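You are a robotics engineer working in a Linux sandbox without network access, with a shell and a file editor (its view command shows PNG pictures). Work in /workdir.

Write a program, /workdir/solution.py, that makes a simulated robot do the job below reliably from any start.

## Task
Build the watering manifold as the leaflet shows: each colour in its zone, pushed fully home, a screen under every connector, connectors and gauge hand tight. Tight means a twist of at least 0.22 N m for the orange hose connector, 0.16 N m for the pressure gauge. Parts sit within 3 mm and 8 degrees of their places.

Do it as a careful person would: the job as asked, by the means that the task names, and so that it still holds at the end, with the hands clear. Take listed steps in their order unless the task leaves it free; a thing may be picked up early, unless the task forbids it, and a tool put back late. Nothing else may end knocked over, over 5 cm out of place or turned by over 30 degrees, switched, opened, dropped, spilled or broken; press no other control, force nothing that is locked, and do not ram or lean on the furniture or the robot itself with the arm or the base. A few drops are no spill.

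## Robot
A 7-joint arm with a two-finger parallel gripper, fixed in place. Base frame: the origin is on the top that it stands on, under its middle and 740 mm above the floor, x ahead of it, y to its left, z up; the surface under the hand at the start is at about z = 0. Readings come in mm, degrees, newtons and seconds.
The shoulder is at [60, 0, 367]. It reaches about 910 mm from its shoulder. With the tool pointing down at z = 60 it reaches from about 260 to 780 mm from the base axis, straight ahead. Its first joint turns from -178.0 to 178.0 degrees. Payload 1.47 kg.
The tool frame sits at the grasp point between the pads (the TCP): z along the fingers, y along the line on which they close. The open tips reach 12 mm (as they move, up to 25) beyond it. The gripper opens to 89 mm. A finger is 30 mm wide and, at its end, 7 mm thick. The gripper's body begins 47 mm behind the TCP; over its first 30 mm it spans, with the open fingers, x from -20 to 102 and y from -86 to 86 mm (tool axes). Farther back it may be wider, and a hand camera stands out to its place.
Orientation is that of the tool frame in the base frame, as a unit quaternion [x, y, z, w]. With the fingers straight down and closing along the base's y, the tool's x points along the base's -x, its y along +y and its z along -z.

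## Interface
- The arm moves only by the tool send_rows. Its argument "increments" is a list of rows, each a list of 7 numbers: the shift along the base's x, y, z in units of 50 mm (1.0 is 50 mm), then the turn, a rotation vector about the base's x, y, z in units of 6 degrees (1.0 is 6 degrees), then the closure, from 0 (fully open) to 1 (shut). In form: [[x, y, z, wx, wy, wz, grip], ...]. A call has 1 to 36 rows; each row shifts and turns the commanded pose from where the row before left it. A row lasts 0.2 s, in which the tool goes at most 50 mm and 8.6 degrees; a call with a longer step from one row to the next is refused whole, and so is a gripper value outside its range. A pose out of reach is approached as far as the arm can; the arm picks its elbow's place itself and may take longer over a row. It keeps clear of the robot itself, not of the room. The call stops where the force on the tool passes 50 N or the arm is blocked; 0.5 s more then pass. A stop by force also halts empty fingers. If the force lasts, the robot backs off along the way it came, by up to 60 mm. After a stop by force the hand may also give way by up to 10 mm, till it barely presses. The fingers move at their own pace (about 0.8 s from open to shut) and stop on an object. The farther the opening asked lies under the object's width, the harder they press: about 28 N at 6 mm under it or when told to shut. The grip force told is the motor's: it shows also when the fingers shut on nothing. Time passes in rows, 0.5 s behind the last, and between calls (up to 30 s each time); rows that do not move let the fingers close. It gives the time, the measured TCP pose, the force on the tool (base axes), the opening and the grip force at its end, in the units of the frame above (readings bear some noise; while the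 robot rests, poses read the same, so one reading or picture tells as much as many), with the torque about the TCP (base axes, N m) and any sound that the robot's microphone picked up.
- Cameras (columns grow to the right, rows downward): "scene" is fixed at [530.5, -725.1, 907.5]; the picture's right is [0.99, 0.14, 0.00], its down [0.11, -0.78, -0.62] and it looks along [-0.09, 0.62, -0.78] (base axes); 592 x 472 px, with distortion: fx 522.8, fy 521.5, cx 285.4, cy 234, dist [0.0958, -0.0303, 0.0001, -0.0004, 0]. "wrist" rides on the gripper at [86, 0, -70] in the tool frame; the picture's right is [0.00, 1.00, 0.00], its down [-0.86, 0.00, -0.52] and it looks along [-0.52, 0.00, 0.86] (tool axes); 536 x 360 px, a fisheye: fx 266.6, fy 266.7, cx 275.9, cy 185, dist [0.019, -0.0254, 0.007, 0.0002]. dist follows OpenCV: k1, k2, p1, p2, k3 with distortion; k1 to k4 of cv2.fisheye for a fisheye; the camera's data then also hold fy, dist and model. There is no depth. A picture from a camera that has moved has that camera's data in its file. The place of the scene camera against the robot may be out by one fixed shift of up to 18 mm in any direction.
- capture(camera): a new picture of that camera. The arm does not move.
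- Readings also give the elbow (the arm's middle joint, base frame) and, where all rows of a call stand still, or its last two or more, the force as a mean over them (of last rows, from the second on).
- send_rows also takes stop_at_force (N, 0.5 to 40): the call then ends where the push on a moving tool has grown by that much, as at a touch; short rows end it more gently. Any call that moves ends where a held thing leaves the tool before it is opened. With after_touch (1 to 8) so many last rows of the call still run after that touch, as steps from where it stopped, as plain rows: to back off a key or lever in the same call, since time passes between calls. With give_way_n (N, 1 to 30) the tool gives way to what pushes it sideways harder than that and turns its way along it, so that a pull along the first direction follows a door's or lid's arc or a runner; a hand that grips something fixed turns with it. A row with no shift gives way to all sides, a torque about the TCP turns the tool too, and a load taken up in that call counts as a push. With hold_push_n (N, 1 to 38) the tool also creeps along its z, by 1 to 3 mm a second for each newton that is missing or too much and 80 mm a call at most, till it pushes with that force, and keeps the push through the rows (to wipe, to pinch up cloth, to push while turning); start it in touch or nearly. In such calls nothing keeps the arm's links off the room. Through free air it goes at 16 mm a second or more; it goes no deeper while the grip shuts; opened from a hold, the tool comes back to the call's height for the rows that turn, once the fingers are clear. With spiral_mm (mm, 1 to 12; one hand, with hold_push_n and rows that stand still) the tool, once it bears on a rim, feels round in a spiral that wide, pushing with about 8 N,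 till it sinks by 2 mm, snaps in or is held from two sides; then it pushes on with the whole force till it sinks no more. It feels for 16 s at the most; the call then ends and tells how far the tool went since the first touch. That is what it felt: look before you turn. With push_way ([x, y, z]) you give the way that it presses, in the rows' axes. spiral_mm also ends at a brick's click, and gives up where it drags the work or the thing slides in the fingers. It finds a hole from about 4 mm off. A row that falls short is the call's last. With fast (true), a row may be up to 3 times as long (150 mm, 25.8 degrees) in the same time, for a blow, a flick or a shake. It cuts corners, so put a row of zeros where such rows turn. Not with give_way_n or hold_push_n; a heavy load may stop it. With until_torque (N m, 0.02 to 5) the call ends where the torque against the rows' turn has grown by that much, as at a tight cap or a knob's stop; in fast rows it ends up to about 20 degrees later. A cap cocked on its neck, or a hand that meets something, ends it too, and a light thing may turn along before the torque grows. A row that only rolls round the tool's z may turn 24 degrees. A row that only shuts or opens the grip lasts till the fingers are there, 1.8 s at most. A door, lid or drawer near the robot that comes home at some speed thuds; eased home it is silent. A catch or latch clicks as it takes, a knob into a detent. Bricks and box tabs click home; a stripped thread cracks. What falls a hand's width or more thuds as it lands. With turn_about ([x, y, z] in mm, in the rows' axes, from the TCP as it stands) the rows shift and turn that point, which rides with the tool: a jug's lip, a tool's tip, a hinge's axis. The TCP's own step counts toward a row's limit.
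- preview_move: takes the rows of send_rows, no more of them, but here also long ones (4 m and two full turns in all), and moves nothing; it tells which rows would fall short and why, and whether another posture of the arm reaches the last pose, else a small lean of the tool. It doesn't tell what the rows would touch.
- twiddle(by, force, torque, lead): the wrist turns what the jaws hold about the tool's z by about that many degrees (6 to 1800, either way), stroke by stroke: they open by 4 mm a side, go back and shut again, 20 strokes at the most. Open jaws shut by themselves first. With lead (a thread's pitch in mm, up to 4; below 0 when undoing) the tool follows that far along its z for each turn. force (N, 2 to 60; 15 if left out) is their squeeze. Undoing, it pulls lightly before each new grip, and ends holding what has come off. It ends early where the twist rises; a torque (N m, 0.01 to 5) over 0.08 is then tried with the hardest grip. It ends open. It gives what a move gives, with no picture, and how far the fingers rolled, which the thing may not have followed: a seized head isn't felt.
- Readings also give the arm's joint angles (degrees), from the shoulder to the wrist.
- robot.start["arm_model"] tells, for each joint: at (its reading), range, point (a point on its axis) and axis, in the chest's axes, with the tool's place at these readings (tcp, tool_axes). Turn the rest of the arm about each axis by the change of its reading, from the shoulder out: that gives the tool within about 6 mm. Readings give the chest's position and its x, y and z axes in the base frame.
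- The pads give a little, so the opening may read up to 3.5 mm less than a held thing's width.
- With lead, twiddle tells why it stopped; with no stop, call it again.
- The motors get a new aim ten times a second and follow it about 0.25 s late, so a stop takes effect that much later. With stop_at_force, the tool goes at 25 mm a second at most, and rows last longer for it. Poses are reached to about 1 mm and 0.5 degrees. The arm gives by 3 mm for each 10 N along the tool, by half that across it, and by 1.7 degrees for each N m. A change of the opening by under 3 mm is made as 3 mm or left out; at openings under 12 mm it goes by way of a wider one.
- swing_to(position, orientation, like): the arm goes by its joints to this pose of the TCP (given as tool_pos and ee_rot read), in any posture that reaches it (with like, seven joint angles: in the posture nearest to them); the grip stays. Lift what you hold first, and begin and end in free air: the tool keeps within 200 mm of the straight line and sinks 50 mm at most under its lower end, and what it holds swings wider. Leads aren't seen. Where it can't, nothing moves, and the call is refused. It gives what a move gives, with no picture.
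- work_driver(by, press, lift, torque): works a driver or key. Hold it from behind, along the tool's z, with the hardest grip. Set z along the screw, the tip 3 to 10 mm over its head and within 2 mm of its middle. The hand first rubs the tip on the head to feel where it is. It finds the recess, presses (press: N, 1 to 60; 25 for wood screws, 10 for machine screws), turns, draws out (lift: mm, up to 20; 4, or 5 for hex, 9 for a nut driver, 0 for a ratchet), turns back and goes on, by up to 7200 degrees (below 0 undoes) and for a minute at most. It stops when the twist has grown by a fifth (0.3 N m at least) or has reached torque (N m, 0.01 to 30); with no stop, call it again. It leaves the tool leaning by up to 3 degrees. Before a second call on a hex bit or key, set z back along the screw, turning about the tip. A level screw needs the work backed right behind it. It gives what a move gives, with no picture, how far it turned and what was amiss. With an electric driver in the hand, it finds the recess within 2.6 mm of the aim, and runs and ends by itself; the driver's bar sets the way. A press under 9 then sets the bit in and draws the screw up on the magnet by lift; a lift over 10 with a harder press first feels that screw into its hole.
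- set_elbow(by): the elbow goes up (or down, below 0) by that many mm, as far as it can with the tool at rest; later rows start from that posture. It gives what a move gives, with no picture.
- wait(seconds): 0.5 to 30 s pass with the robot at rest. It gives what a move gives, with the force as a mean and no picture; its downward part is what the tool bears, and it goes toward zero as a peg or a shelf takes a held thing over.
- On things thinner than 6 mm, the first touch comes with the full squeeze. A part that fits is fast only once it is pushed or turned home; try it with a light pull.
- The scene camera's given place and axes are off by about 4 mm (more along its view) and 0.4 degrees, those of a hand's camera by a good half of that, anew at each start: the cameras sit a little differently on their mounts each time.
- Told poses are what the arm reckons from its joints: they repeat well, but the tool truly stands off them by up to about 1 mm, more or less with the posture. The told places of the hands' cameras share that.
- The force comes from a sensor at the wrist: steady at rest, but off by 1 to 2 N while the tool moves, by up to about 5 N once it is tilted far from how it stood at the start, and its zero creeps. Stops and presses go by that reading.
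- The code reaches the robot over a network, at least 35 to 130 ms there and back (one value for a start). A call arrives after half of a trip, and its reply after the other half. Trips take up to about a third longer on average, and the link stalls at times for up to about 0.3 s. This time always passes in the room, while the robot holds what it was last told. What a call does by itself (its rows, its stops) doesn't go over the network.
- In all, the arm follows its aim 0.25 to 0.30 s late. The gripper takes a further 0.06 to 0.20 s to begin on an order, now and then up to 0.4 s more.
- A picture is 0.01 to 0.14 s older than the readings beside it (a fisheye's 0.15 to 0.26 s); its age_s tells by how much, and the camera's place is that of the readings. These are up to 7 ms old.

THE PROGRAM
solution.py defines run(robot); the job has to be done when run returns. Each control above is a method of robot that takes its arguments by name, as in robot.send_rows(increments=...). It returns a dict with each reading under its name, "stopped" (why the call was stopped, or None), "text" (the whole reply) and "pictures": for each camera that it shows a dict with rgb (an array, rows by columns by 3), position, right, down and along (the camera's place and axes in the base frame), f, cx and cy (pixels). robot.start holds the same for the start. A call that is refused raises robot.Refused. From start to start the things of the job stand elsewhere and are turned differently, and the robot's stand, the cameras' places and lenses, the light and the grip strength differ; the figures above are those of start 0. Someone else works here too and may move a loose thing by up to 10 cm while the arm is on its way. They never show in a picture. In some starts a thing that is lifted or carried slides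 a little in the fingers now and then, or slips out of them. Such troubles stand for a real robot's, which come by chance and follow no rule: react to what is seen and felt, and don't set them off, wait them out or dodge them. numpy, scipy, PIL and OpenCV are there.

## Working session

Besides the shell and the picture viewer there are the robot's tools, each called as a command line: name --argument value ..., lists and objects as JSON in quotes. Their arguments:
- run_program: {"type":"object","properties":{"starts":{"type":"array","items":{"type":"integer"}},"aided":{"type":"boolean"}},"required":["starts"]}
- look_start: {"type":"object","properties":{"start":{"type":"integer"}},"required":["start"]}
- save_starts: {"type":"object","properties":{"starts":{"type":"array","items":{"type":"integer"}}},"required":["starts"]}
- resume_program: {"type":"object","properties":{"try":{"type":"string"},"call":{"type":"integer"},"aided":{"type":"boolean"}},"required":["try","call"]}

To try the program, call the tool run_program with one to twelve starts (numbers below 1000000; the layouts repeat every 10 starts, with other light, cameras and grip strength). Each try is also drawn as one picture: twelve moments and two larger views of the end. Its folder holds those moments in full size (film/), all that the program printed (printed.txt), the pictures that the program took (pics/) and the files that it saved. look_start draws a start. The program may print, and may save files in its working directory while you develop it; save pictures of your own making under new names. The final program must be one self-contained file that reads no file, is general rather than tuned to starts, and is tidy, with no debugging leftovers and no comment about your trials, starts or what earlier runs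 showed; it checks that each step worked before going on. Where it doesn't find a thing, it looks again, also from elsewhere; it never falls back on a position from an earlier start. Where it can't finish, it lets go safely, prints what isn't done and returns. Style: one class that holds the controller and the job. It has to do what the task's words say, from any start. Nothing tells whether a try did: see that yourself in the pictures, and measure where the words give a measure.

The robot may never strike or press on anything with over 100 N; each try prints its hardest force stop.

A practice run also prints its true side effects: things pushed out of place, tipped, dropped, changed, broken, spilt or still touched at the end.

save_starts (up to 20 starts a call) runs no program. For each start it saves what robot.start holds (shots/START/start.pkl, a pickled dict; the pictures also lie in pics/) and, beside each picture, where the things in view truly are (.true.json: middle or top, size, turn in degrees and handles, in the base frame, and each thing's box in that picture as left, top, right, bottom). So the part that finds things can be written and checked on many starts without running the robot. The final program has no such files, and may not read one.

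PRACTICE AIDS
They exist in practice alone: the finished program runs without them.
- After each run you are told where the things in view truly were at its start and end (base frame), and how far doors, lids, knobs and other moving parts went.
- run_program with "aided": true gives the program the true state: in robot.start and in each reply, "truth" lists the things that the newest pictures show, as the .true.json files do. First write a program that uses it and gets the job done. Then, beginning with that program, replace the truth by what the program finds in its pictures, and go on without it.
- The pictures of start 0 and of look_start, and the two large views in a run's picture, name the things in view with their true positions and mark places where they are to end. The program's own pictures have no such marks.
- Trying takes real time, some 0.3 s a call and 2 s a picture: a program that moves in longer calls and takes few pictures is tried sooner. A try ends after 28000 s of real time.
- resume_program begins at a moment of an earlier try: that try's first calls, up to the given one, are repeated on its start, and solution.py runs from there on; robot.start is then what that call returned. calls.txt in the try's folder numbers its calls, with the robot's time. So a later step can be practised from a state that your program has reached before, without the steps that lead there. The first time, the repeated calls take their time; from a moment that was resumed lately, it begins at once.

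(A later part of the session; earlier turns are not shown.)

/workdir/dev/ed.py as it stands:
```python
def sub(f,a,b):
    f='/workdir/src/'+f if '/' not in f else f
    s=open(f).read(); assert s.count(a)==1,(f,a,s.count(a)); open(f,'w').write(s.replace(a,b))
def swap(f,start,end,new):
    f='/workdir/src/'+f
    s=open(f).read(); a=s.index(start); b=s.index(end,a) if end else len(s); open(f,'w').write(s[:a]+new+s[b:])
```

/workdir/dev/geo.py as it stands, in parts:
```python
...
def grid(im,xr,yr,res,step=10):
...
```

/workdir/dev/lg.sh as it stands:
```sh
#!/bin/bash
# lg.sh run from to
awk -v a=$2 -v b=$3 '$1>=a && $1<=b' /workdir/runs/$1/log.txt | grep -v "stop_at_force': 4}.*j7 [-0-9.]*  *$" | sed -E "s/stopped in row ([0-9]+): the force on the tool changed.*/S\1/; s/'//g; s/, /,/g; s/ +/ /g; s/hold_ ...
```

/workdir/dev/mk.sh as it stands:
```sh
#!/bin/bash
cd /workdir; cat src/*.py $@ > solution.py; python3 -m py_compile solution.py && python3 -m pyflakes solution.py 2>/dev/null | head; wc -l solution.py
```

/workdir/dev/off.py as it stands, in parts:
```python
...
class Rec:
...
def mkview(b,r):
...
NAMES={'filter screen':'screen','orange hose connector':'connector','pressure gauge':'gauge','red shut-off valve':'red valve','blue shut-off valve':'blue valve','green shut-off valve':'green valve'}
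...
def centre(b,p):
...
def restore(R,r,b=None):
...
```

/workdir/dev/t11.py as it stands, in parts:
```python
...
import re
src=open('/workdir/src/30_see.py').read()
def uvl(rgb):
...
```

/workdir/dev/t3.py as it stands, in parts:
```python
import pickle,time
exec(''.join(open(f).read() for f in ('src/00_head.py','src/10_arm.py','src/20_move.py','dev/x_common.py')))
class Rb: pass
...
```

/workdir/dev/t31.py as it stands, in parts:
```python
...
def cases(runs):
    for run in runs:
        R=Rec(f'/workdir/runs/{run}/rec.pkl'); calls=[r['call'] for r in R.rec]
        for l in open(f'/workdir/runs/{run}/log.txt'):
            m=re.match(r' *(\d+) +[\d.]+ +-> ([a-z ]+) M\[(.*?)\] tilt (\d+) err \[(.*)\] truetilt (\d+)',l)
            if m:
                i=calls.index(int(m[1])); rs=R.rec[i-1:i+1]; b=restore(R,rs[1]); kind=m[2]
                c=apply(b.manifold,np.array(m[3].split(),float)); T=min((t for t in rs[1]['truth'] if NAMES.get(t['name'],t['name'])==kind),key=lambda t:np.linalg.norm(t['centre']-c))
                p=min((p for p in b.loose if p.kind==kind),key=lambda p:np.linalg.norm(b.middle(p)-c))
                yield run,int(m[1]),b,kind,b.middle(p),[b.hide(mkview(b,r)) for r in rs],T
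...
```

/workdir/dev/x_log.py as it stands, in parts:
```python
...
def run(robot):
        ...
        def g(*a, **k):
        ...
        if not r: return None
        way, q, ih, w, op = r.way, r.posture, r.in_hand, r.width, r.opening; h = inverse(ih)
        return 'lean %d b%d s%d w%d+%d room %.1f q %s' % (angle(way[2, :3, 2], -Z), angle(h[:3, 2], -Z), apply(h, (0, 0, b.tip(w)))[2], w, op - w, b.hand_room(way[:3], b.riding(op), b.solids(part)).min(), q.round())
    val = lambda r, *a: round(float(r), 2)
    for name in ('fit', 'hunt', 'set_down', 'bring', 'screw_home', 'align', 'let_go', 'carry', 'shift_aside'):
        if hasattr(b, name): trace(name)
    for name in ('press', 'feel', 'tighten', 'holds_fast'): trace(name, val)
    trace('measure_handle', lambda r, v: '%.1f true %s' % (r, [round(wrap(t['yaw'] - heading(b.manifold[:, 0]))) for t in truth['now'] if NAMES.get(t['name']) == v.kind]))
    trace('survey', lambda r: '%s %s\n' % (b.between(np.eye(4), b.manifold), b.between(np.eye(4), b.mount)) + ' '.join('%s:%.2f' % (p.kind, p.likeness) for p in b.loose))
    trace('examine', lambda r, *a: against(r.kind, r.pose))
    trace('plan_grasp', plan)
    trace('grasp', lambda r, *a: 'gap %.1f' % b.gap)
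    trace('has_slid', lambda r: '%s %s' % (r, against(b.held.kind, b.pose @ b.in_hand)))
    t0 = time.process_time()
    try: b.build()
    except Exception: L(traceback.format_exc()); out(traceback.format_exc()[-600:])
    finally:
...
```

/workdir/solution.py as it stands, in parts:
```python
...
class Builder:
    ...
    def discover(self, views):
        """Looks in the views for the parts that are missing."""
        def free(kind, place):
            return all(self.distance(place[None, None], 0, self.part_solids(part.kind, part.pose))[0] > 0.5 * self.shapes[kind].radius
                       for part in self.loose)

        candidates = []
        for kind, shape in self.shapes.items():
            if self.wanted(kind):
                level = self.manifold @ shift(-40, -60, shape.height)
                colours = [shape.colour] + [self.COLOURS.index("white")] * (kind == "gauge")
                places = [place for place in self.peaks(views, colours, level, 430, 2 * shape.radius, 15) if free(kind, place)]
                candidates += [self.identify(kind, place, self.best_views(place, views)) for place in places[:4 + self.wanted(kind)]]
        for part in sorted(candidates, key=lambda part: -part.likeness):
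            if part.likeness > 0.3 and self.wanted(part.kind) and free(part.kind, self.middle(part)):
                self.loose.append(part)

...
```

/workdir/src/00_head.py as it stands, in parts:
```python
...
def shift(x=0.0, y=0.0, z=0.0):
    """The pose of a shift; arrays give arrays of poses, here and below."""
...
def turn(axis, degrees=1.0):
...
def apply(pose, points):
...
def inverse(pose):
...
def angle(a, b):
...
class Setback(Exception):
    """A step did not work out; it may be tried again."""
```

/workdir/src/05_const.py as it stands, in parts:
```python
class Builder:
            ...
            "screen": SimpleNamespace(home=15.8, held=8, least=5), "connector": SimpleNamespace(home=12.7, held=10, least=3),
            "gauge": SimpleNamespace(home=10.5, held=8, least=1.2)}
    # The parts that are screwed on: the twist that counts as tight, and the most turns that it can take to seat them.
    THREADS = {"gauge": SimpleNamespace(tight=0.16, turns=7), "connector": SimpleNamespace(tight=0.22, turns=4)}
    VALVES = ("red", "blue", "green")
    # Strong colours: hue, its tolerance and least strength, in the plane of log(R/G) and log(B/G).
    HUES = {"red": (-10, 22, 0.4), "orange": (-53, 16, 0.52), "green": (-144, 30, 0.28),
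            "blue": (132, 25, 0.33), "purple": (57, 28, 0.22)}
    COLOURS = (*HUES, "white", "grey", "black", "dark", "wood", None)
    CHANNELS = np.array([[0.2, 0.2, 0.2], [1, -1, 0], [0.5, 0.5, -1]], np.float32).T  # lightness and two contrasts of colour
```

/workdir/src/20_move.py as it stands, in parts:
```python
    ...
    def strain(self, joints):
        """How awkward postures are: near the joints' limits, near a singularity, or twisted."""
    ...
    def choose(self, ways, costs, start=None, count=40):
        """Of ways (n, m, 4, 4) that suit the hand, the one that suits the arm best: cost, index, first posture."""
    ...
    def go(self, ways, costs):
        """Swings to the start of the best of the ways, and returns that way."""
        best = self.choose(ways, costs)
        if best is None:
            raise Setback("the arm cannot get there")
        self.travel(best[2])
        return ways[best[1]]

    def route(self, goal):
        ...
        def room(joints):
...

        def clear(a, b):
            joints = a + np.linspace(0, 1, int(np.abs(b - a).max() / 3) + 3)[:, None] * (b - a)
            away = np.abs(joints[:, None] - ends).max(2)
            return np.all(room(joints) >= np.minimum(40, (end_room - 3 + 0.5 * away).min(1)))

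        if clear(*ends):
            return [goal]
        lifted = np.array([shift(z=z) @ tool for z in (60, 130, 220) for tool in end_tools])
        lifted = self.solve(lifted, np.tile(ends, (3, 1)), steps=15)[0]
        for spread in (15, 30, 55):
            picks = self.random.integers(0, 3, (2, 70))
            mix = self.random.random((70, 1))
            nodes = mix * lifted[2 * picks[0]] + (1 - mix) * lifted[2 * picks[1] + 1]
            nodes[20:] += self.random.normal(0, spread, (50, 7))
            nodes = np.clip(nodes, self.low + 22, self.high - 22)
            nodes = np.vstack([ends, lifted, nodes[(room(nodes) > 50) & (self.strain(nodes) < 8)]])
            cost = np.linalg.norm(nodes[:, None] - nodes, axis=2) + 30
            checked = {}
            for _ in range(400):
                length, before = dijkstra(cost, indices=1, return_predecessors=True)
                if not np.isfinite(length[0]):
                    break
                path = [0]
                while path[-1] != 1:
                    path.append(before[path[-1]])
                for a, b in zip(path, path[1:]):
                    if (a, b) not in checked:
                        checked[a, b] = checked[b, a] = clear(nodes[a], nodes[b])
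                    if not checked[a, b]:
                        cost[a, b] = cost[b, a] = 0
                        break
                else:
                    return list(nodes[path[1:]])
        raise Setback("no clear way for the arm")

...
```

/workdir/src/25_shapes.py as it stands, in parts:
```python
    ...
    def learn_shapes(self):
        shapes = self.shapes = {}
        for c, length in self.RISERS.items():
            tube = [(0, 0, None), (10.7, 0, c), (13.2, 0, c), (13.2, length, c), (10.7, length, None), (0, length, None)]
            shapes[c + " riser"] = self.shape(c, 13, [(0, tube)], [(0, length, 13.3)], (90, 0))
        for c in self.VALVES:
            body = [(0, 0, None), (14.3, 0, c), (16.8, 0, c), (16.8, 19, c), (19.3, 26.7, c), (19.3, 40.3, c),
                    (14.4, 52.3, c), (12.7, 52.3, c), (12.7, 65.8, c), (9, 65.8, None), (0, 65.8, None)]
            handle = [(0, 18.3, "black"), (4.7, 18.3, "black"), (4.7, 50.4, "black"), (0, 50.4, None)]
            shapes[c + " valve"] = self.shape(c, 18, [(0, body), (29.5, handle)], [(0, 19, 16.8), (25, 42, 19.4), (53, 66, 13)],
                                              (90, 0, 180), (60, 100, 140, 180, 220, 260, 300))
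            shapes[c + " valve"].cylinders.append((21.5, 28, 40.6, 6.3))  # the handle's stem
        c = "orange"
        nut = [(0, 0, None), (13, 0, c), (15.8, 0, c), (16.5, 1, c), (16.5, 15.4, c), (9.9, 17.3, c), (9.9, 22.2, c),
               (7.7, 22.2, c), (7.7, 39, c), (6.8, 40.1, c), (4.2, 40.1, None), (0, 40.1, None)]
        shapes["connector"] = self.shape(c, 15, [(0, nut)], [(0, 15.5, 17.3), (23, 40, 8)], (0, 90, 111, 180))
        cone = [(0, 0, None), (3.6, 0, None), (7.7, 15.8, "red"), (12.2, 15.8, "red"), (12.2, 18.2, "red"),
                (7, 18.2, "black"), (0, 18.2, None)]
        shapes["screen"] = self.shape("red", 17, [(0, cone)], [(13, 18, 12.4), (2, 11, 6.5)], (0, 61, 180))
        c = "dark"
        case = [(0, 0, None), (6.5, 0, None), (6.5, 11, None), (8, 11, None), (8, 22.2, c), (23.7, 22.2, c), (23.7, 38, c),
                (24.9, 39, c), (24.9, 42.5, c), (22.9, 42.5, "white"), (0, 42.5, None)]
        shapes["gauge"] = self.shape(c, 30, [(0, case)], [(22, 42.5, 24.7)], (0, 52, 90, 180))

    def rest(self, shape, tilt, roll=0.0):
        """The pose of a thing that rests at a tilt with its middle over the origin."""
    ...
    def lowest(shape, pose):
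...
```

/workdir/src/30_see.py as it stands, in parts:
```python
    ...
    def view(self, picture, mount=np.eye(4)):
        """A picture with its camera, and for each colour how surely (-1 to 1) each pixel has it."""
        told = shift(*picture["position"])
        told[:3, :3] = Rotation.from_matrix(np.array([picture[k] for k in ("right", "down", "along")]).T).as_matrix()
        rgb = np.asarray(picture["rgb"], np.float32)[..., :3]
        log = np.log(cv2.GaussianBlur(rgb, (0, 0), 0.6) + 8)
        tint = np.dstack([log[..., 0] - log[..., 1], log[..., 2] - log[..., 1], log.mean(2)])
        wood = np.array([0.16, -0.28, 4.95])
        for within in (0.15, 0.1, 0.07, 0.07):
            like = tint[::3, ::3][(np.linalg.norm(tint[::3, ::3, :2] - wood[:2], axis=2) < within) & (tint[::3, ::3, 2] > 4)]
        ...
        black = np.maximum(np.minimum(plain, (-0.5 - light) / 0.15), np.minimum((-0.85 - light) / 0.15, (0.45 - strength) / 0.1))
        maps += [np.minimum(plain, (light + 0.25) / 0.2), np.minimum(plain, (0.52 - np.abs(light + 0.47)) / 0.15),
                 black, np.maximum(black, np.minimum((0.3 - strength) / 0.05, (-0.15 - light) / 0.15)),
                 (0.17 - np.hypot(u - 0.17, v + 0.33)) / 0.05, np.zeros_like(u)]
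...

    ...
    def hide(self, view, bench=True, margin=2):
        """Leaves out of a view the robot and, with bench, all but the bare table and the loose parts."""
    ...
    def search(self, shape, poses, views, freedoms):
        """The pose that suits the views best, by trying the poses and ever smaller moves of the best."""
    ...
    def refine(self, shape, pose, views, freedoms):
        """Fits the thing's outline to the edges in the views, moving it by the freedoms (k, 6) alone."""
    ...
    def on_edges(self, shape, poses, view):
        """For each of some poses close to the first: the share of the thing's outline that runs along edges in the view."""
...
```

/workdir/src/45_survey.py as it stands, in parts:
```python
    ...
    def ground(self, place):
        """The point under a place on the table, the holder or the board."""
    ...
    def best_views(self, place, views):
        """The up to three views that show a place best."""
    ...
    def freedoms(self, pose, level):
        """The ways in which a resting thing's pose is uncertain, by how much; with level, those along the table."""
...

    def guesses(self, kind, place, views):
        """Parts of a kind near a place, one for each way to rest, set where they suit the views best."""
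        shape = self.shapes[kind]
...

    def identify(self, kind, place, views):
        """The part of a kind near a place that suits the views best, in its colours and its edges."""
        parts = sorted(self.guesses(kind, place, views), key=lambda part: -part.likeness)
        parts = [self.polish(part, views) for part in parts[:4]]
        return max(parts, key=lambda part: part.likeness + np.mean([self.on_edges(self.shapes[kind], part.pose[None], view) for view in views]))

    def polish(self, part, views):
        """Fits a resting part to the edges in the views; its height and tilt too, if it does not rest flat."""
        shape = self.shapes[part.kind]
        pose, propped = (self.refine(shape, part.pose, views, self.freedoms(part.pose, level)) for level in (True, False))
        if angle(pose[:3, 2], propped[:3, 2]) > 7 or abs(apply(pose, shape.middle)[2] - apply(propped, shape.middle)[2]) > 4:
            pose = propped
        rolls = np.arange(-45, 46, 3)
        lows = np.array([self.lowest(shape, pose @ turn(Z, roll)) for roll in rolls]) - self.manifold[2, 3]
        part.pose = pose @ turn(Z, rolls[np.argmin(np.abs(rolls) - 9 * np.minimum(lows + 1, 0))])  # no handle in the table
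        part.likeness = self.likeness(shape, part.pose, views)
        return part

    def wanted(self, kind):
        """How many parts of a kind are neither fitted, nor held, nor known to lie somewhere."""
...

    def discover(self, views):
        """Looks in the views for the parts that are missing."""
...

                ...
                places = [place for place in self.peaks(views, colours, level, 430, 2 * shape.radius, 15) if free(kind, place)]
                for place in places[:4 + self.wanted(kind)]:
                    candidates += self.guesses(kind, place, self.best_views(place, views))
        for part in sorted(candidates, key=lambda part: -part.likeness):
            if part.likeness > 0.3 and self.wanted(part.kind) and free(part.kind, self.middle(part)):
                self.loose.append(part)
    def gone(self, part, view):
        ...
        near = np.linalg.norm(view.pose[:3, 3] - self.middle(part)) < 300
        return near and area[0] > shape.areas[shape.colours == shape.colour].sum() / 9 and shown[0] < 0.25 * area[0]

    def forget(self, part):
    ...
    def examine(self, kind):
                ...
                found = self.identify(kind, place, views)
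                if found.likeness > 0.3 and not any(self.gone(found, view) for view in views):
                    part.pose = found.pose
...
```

View /workdir/v/a.png

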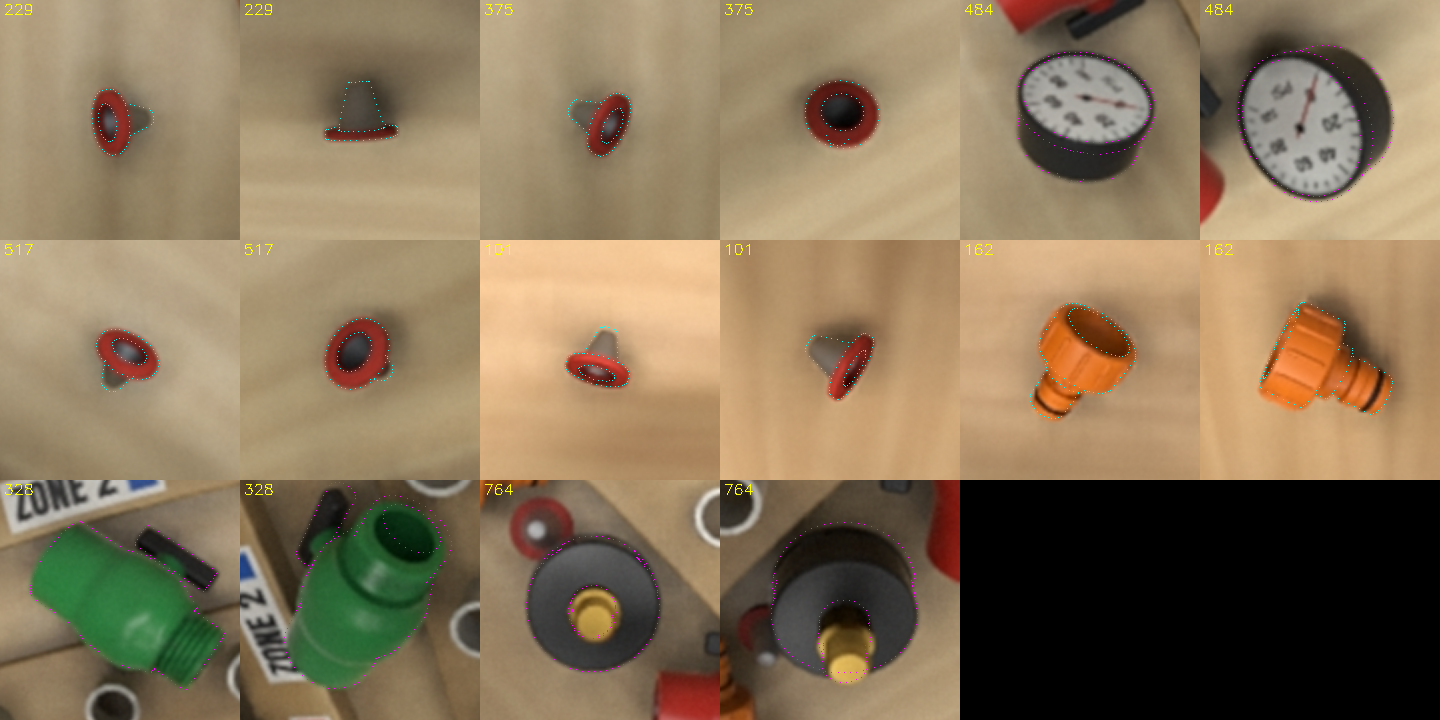

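```bash
cd /workdir/dev; export OMP_NUM_THREADS=1 OPENBLAS_NUM_THREADS=1; python3 t28.py 240 045_start2:gauge:338:345 045_start2:gauge:491:491 045_start2:grey\ riser:376:388 045_start2:white\ riser:543:553 045_start4:grey\ riser:750:790 2>&1 | cut -c1-120; dev/lg.sh 045_start2 380 390 2>/dev/null; ./lg.sh 045_start2 547 555
```

```text
338 [([364.0, 270.0, 16.0], 22.0, 50)] False
345 [([364.0, 270.0, 16.0], 22.0, 50)] True
491 [([365.0, 271.0, 16.0], 20.0, 51)] True
378 [([587.0, 323.0, 11.0], -55.0, 90)] False
381 [([587.0, 323.0, 11.0], -55.0, 90)] False
385 [([587.0, 323.0, 11.0], -55.0, 90)] False
543 [([472.0, 138.0, 11.0], -107.0, 90)] False
547 [([472.0, 138.0, 11.0], -107.0, 90)] False
552 [([472.0, 138.0, 11.0], -107.0, 90)] False
753 [] []
Traceback (most recent call last):
  File "/workdir/dev/t28.py", line 13, in <module>
    im=overlay(b,v,P,2); im=crop(b,v,im,b.middle(last[0]),2,int(sys.argv[1])); cv2.putText(im,str(r['call']),(3,14),0,.5
                                                 ~~~~^^^
TypeError: 'NoneType' object is not subscriptable
 547 716.3 -> white riser M[-11.8 -74.5 13.2] tilt 90 err [-0.7 -0.2 0.8] truetilt 90 yaw -107.0
 547 716.3 plan_grasp white riser 
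 547 716.3 -> lean 0 b89 s7 w26+10 room 2.1 q [ 22. 18. -1. 140. 1. 22. 37.]
 547 716.3 grasp white riser 
 554 724.8 {sf: 4} [448.7,145.4,39.6] F [-0.7,-0.8,1.1] T [0.11,-0.12,0.0] gap 36.8 j7 36.6 S8
 554 727.1 !! the fingers met something on their way to the white riser
 555 728.5 examine connector
```

View /workdir/v/a.png

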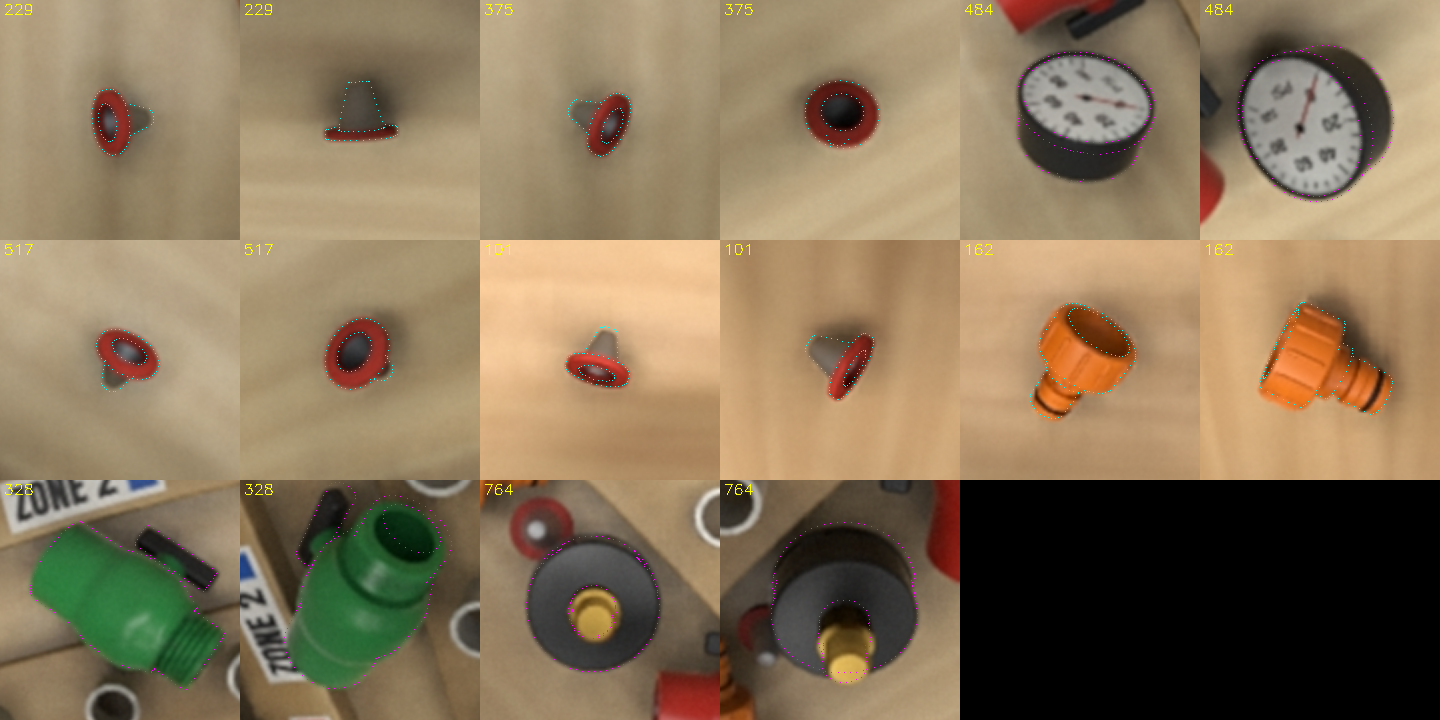

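```bash
cd /workdir/dev; export OMP_NUM_THREADS=1 OPENBLAS_NUM_THREADS=1; python3 - <<'E'
from off import *
R=Rec('/workdir/runs/045_start4/rec.pkl')
for r in R.rec:
    if 735<r['call']<800: print(r['call'],[(apply(inverse(r['M']),t['centre']).round(),t['tilt']) for t in r['truth'] if 'grey' in t['name']],[apply(inverse(r['M'])@p,(0,0,38)).round() for k,p in r['loose'] if 'grey' in k])
R=Rec('/workdir/runs/045_start2/rec.pkl')
for r in R.rec:
    if 380<r['call']<400: print(r['call'],[(t['centre'],t['yaw']) for t in r['truth'] if 'grey' in t['name']])
E
python3 t28.py 250 045_start2:gauge:345:345 045_start2:gauge:491:491 045_start2:grey\ riser:385:388 045_start2:white\ riser:543:553 >/dev/null
```

```text
741 [] [array([-177., -100.,   13.])]
753 [] []
756 [] [array([-188.,   97.,   13.])]
759 [] []
762 [] []
765 [] []
768 [] []
771 [] [array([43., 56., 13.])]
774 [] []
777 [] []
780 [] [array([-302.,  -19.,   13.])]
783 [] []
787 [] []
791 [] []
794 [] []
797 [] []
381 [([587.0, 323.0, 11.0], -55.0)]
385 [([587.0, 323.0, 11.0], -55.0)]
394 [([580.0, 383.0, 11.0], -46.0)]
397 [([580.0, 383.0, 11.0], -46.0)]
```

View /workdir/v/a.png

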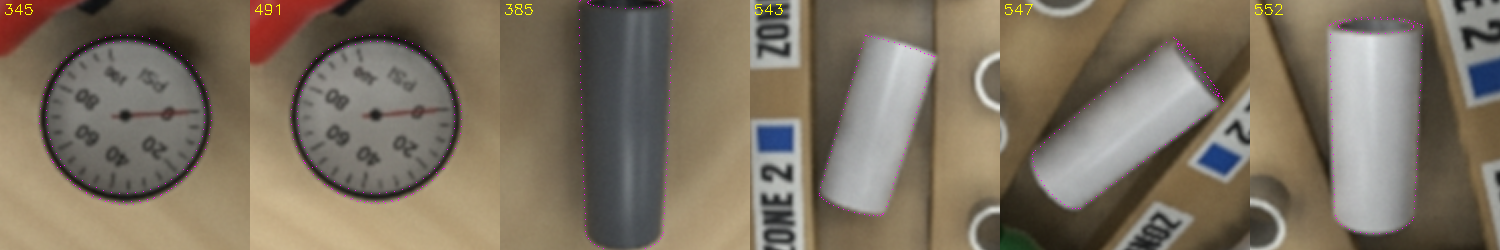

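```bash
cd /workdir/dev; python3 - <<'E'
from ed import *
sub('05_const.py','"white", "grey", "black"','"white", "grey", "pale", "black"')
sub('30_see.py','''        maps += [np.minimum(plain, (light + 0.25) / 0.2), np.minimum(plain, (0.52 - np.abs(light + 0.47)) / 0.15),
                 black,''','''        pale = np.minimum(plain, (light + 0.99) / 0.15)
        maps += [np.minimum(plain, (light + 0.25) / 0.2), np.minimum(pale, (0.05 - light) / 0.15), pale,
                 black,''')
sub('25_shapes.py','(22.9, 42.5, "white")','(22.9, 42.5, "pale")')
swap('45_survey.py','    def guesses','    def polish','''    def identify(self, kind, place, views):
        """The part of a kind, resting in any way near a place, that suits the views best in its colours and
        its edges; None if there is none."""
        shape, guesses = self.shapes[kind], []
        for tilt in shape.tilts:
            for roll in shape.rolls if tilt % 180 else (0,):
                headings = np.arange(0, 360, 20) if tilt % 180 or len(shape.rolls) > 1 else np.zeros(1)
                poses = shift(*self.ground(place)) @ turn(Z, headings) @ self.rest(shape, tilt, roll)
                pose = self.search(shape, poses, views, lambda pose: self.freedoms(pose, True))
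                guesses.append((self.likeness(shape, pose, views), pose))
        parts = []
        for likeness, pose in sorted(guesses, key=lambda guess: -guess[0])[:4]:
            if likeness > 0.15:
                pose = self.polish(shape, pose, views)
                score = self.likeness(shape, pose, views) + np.mean([self.on_edges(shape, pose[None], view) for view in views])
                parts += [SimpleNamespace(kind=kind, pose=pose, score=score, tries=0)] * bool(score > 0.65)
        return max(parts, key=lambda part: part.score, default=None)

''')
swap('45_survey.py','    def polish','    def wanted','''    def polish(self, shape, pose, views):
        """Fits a resting thing to the edges in the views; its height and tilt too, if it does not rest flat."""
        pose, propped = (self.refine(shape, pose, views, self.freedoms(pose, level)) for level in (True, False))
        if angle(pose[:3, 2], propped[:3, 2]) > 7 or abs(apply(pose, shape.middle)[2] - apply(propped, shape.middle)[2]) > 4:
            pose = propped
        rolls = np.arange(-45, 46, 3)
        lows = np.array([self.lowest(shape, pose @ turn(Z, roll)) for roll in rolls]) - self.manifold[2, 3]
        return pose @ turn(Z, rolls[np.argmin(np.abs(rolls) - 9 * np.minimum(lows + 1, 0))])  # no handle in the table

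''')
sub('45_survey.py','''for place in places[:4 + self.wanted(kind)]:
                    candidates += self.guesses(kind, place, self.best_views(place, views))''','''candidates += [self.identify(kind, place, self.best_views(place, views)) for place in places[:4 + self.wanted(kind)]]''')
sub('45_survey.py','''        for part in sorted(candidates, key=lambda part: -part.likeness):
            if part.likeness > 0.3 and self.wanted''','''        for part in sorted(filter(None, candidates), key=lambda part: -part.score):
            if self.wanted''')
sub('45_survey.py','if found.likeness > 0.3 and not any','if found and not any')
sub('45_survey.py','''        return near and area[0] > shape.areas[shape.colours == shape.colour].sum() / 9 and shown[0] < 0.25 * area[0]
''','''        close_by = shift(*grid((0, -1, 1), (0, -1, 1))) @ part.pose
        return (near and area[0] > shape.areas[shape.colours == shape.colour].sum() / 9 and shown[0] < 0.25 * area[0]
                and self.on_edges(shape, close_by, view).max() < 0.45)
''')
s=open('x_log.py').read().replace('p.likeness','p.score'); open('x_log.py','w').write(s)
E
cat > t33.py <<'E'
from off import *
# discover on single views and on the survey: compare with truth
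for run in sys.argv[1:]:
    R=Rec(f'/workdir/runs/{run}/rec.pkl'); t0=time.time()
    k=[i for i,r in enumerate(R.rec) if r['loose']][0]; r=R.rec[k]; b=restore(R,r); b.loose=[]
    def report(rs):
        T=[t for r in rs for t in r['truth']]; out=[]
        for p in b.loose:
            d=min([np.linalg.norm(centre(b,p)-t['centre']) for t in T if NAMES.get(t['name'],t['name'])==p.kind]+[999])
            out.append('%s%s:%.2f'%('FALSE ' if d>12 else '',p.kind[:3]+p.kind[-3:],p.score))
        return ' '.join(out)
    rs=R.rec[k-10:k]; b.discover([b.hide(mkview(b,r)) for r in rs]); print(run,len(b.loose),report(rs),'%.0fs'%(time.time()-t0))
    F=[];G=[];miss=0
    for r in R.rec[k::9]:
        b=restore(R,r,b); b.loose=[]; b.held=None; v=b.hide(mkview(b,r)); b.discover([v])
        for p in b.loose:
            d=min([np.linalg.norm(centre(b,p)-t['centre']) for t in r['truth'] if NAMES.get(t['name'],t['name'])==p.kind]+[999])
            (F if d>15 else G).append((round(p.score,2),p.kind,r['call'],round(d)))
    print('  good',len(G),np.percentile([g[0] for g in G],(5,25,50)),'false',sorted(F)[::-1])
E
export OMP_NUM_THREADS=1 OPENBLAS_NUM_THREADS=1; (timeout 560 python3 t33.py 045_start4 > /tmp/a.txt 2>&1 &  timeout 560 python3 t33.py 045_start2 > /tmp/b.txt 2>&1; wait); cat /tmp/a.txt /tmp/b.txt
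```

```text
045_start4 13 whiser:1.66 purser:1.63 greser:1.58 contor:1.58 contor:1.56 contor:1.51 grelve:1.44 gauuge:1.44 screen:1.37 redlve:1.36 screen:1.28 screen:1.27 blulve:1.26 21s
  good 40 [0.91 1.33 1.5 ] false [(np.float64(1.74), 'screen', 673, 999), (np.float64(1.73), 'white riser', 228, 999), (np.float64(1.7), 'white riser', 635, 999), (np.float64(1.7), 'white riser', 456, 999), (np.float64(1.7), 'connector', 848, 999), (np.float64(1.69), 'screen', 715, 999), (np.float64(1.69), 'gauge', 317, 999), (np.float64(1.67), 'connector', 317, 999), (np.float64(1.66), 'screen', 715, 999), (np.float64(1.66), 'connector', 279, 999), (np.float64(1.65), 'connector', 228, 999), (np.float64(1.64), 'red valve', 411, 999), (np.float64(1.64), 'purple riser', 317, 999), (np.float64(1.64), 'grey riser', 635, 999), (np.float64(1.62), 'purple riser', 673, 999), (np.float64(1.62), 'purple riser', 635, 999), (np.float64(1.62), 'purple riser', 279, 999), (np.float64(1.61), 'connector', 715, 999), (np.float64(1.61), 'connector', 228, 999), (np.float64(1.6), 'connector', 673, 999), (np.float64(1.59), 'white riser', 317, 999), (np.float64(1.58), 'connector', 819, 999), (np.float64(1.58), 'connector', 456, 999), (np.float64(1.56), 'connector', 635, 999), (np.float64(1.56), 'connector', 279, 999), (np.float64(1.55), 'red valve', 279, 999), (np.float64(1.55), 'gauge', 673, 999), (np.float64(1.54), 'connector', 848, 999), (np.float64(1.54), 'connector', 228, 999), (np.float64(1.53), 'screen', 848, 999), (np.float64(1.53), 'grey riser', 673, 999), (np.float64(1.53), 'connector', 673, 999), (np.float64(1.52), 'green valve', 819, 999), (np.float64(1.51), 'red valve', 819, 999), (np.float64(1.51), 'green valve', 848, 999), (np.float64(1.49), 'screen', 279, 999), (np.float64(1.49), 'screen', 45,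 17), (np.float64(1.48), 'screen', 135, 17), (np.float64(1.48), 'purple riser', 411, 999), (np.float64(1.47), 'grey riser', 411, 999), (np.float64(1.46), 'grey riser', 715, 999), (np.float64(1.45), 'screen', 673, 999), (np.float64(1.44), 'green valve', 635, 999), (np.float64(1.44), 'green valve', 279, 999), (np.float64(1.43), 'red valve', 848, 999), (np.float64(1.43), 'gauge', 279, 999), (np.float64(1.42), 'blue valve', 317, 999), (np.float64(1.4), 'gauge', 715, 999), (np.float64(1.4), 'gauge', 635, 999), (np.float64(1.4), 'connector', 848, 999), (np.float64(1.4), 'connector', 635, 999), (np.float64(1.39), 'screen', 45, 22), (np.float64(1.37), 'green valve', 715, 999), (np.float64(1.35), 'blue valve', 848, 999), (np.float64(1.35), 'blue valve', 279, 999), (np.float64(1.34), 'purple riser', 456, 999), (np.float64(1.31), 'connector', 635, 999), (np.float64(1.31), 'blue valve', 715, 999), (np.float64(1.29), 'screen', 819, 999), (np.float64(1.29), 'red valve', 673, 999), (np.float64(1.28), 'connector', 317, 999), (np.float64(1.28), 'blue valve', 635, 999), (np.float64(1.26), 'white riser', 819, 999), (np.float64(1.25), 'blue valve', 673, 999), (np.float64(1.2), 'connector', 361, 16), (np.float64(1.19), 'connector', 506, 18), (np.float64(1.19), 'connector', 411, 999), (np.float64(1.18), 'connector', 673, 999), (np.float64(1.17), 'red valve', 635, 999), (np.float64(1.17), 'connector', 279, 999), (np.float64(1.16), 'purple riser', 228, 999), (np.float64(1.15), 'white riser', 848, 999), (np.float64(1.11), 'red valve', 317, 999), (np.float64(1.1), 'white riser', 411, 999), (np.float64(1.07), 'screen', 317, 999), (np.float64(1.03), 'blue valve', 228, 999), (np.float64(1.02), 'screen', 635, 999), (np.float64(1.02), 'green valve', 673, 999), (np.float64(1.01), 'connector', 546, 20),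 (np.float64(0.96), 'screen', 819, 999), (np.float64(0.95), 'screen', 456, 999), (np.float64(0.93), 'gauge', 456, 999), (np.float64(0.92), 'connector', 819, 999), (np.float64(0.91), 'screen', 673, 999), (np.float64(0.91), 'purple riser', 819, 999), (np.float64(0.91), 'green valve', 45, 21), (np.float64(0.88), 'screen', 635, 999), (np.float64(0.86), 'connector', 456, 999), (np.float64(0.84), 'connector', 791, 999), (np.float64(0.84), 'connector', 715, 999), (np.float64(0.83), 'blue valve', 456, 999), (np.float64(0.75), 'grey riser', 95, 122), (np.float64(0.75), 'gauge', 228, 999), (np.float64(0.7), 'grey riser', 135, 356), (np.float64(0.7), 'blue valve', 819, 999), (np.float64(0.69), 'white riser', 45, 44), (np.float64(0.69), 'screen', 635, 999), (np.float64(0.67), 'gauge', 135, 28)]
045_start2 13 contor:1.63 screen:1.61 gauuge:1.61 purser:1.54 contor:1.52 redlve:1.49 contor:1.48 whiser:1.46 screen:1.46 greser:1.42 screen:1.36 grelve:1.28 blulve:1.21 20s
  good 98 [0.77 1.06 1.42] false [(np.float64(1.65), 'grey riser', 665, 999), (np.float64(1.65), 'connector', 704, 999), (np.float64(1.6), 'connector', 665, 999), (np.float64(1.59), 'screen', 665, 999), (np.float64(1.59), 'connector', 704, 999), (np.float64(1.53), 'screen', 41, 17), (np.float64(1.49), 'screen', 351, 16), (np.float64(1.45), 'red valve', 704, 999), (np.float64(1.38), 'white riser', 665, 999), (np.float64(1.38), 'purple riser', 665, 999), (np.float64(1.31), 'grey riser', 704, 999), (np.float64(1.31), 'gauge', 320, 18), (np.float64(1.14), 'green valve', 704, 999), (np.float64(1.1), 'green valve', 665, 999), (np.float64(1.1), 'connector', 665, 999), (np.float64(1.08), 'red valve', 665, 999), (np.float64(1.02), 'connector', 397, 19), (np.float64(1.0), 'gauge', 232, 100), (np.float64(0.91), 'gauge', 397, 21), (np.float64(0.88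), 'purple riser', 41, 19), (np.float64(0.77), 'red valve', 397, 24), (np.float64(0.77), 'connector', 351, 51), (np.float64(0.74), 'blue valve', 665, 999), (np.float64(0.72), 'screen', 574, 319), (np.float64(0.72), 'gauge', 191, 27), (np.float64(0.68), 'gauge', 574, 127), (np.float64(0.67), 'purple riser', 533, 46)]
```

```bash
cd /workdir/dev; python3 - <<'E'
from ed import *
sub('45_survey.py','bool(score > 0.65)','bool(score > 0.72)')
sub('45_survey.py','if found and not any','if found and found.score > 0.85 and not any')
E
./lg.sh 039_start8 360 384 150; ./lg.sh 039_start5 375 430 150 | grep -v "fit red\|bring\|examine\|plan_grasp\| grasp "; cd ..; dev/mk.sh dev/x_log.py
```

```text
 360 654.8 {sf: 3} [433.4,-40.1,186.7] F [0.0,0.4,0.1] T [-0.05,0.01,0.01] gap 0.0 j7 129.2 S7
 360 656.8 -> 0.4
 361 657.9 -> 0.4
 361 657.9 fit blue valve 1
 361 657.9 bring blue valve 1
 361 657.9 examine blue valve
 368 666.5 -> blue valve M[ 0.1 -194.5 15.9] tilt 90 err [ 0.3 0.5 -0.1] truetilt 90 yaw -39.0
 368 666.5 plan_grasp blue valve 
 368 666.5 -> lean 20 b89 s0 w33+16 room 6.9 q [ 24. 29. -41. 145. -137. -40. -107.]
 368 666.5 grasp blue valve 
 382 692.3 -> gap 33.9
 382 692.3 carry 0
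 382 692.3 !! Setback: the arm cannot get there
 382 692.3 set_down
 382 692.3 carry 
 379 643.8 -> red valve M[ 4.4 72.5 18.7] tilt 89 err [-0.2 0.9 -0.1] truetilt 90 yaw 115.0
 379 643.8 -> lean 30 b60 s-1 w33+16 room 4.8 q [ 23. 47. -29. 97. 16. 72. 140.]
 391 663.1 !! Setback: the fingers shut to 41 mm on the red valve,not to 34 mm
 400 675.1 -> red valve M[ 7.9 80.5 18. ] tilt 90 err [0.3 0.9 0.2] truetilt 90 yaw 102.0
 400 675.1 -> lean 24 b75 s34 w38+6 room 1.5 q [ -5. 38. -7. 104. 18. 61. -38.]
 408 684.7 {sf: 4} [515.8,-30.9,47.0] F [-0.6,0.3,0.5] T [-0.03,-0.1,-0.03] gap 44.8 j7 -38.1 S6
 408 686.5 !! Setback: the fingers met something on their way to the red valve
 416 696.7 -> red valve M[ 8.2 80.6 18.2] tilt 91 err [0. 0.8 0.3] truetilt 90 yaw 102.0
 416 696.7 -> lean 15 b75 s-3 w33+16 room 5.2 q [ -5. 28. 3. 122. -8. 46. -9.]
 428 716.1 -> gap 33.6
 428 716.1 carry 0
1607 solution.py
```

```bash
cd /workdir/dev; python3 - <<'E'
from ed import *
sub('20_move.py','''        best = self.choose(ways, costs)
        if best is None:
            raise Setback("the arm cannot get there")''','''        best = self.choose(ways, costs) or self.choose(ways, costs) or self.choose(ways, costs)  # it tries postures at random
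        if best is None:
            raise Setback("the arm cannot get there")''')
sub('20_move.py','''        def clear(a, b):''','''        def clear(a, b, margin=40):''')
sub('20_move.py','np.minimum(40, (end_room - 3 + 0.5 * away).min(1)))','np.minimum(margin, (end_room - 3 + margin / 80 * away).min(1)))')
sub('20_move.py','for spread in (15, 30, 55):','for spread, margin in ((15, 40), (30, 40), (55, 30), (20, 20), (40, 15), (60, 15)):')
sub('20_move.py','''            nodes = np.vstack([ends, lifted, nodes[(room(nodes) > 50) & (self.strain(nodes) < 8)]])
''','''            close_by = np.clip(ends[picks[0, :20] % 2] + self.random.normal(0, spread / 3, (20, 7)), self.low + 8, self.high - 8)
            nodes = np.vstack([nodes[self.strain(nodes) < 8], close_by[:20 * (margin < 40)]])
            nodes = np.vstack([ends, lifted, nodes[room(nodes) > margin + 10]])
''')
sub('20_move.py','clear(nodes[a], nodes[b])','clear(nodes[a], nodes[b], margin)')
E
cd ..; dev/mk.sh dev/x_log.py
```

```text
1609 solution.py
```

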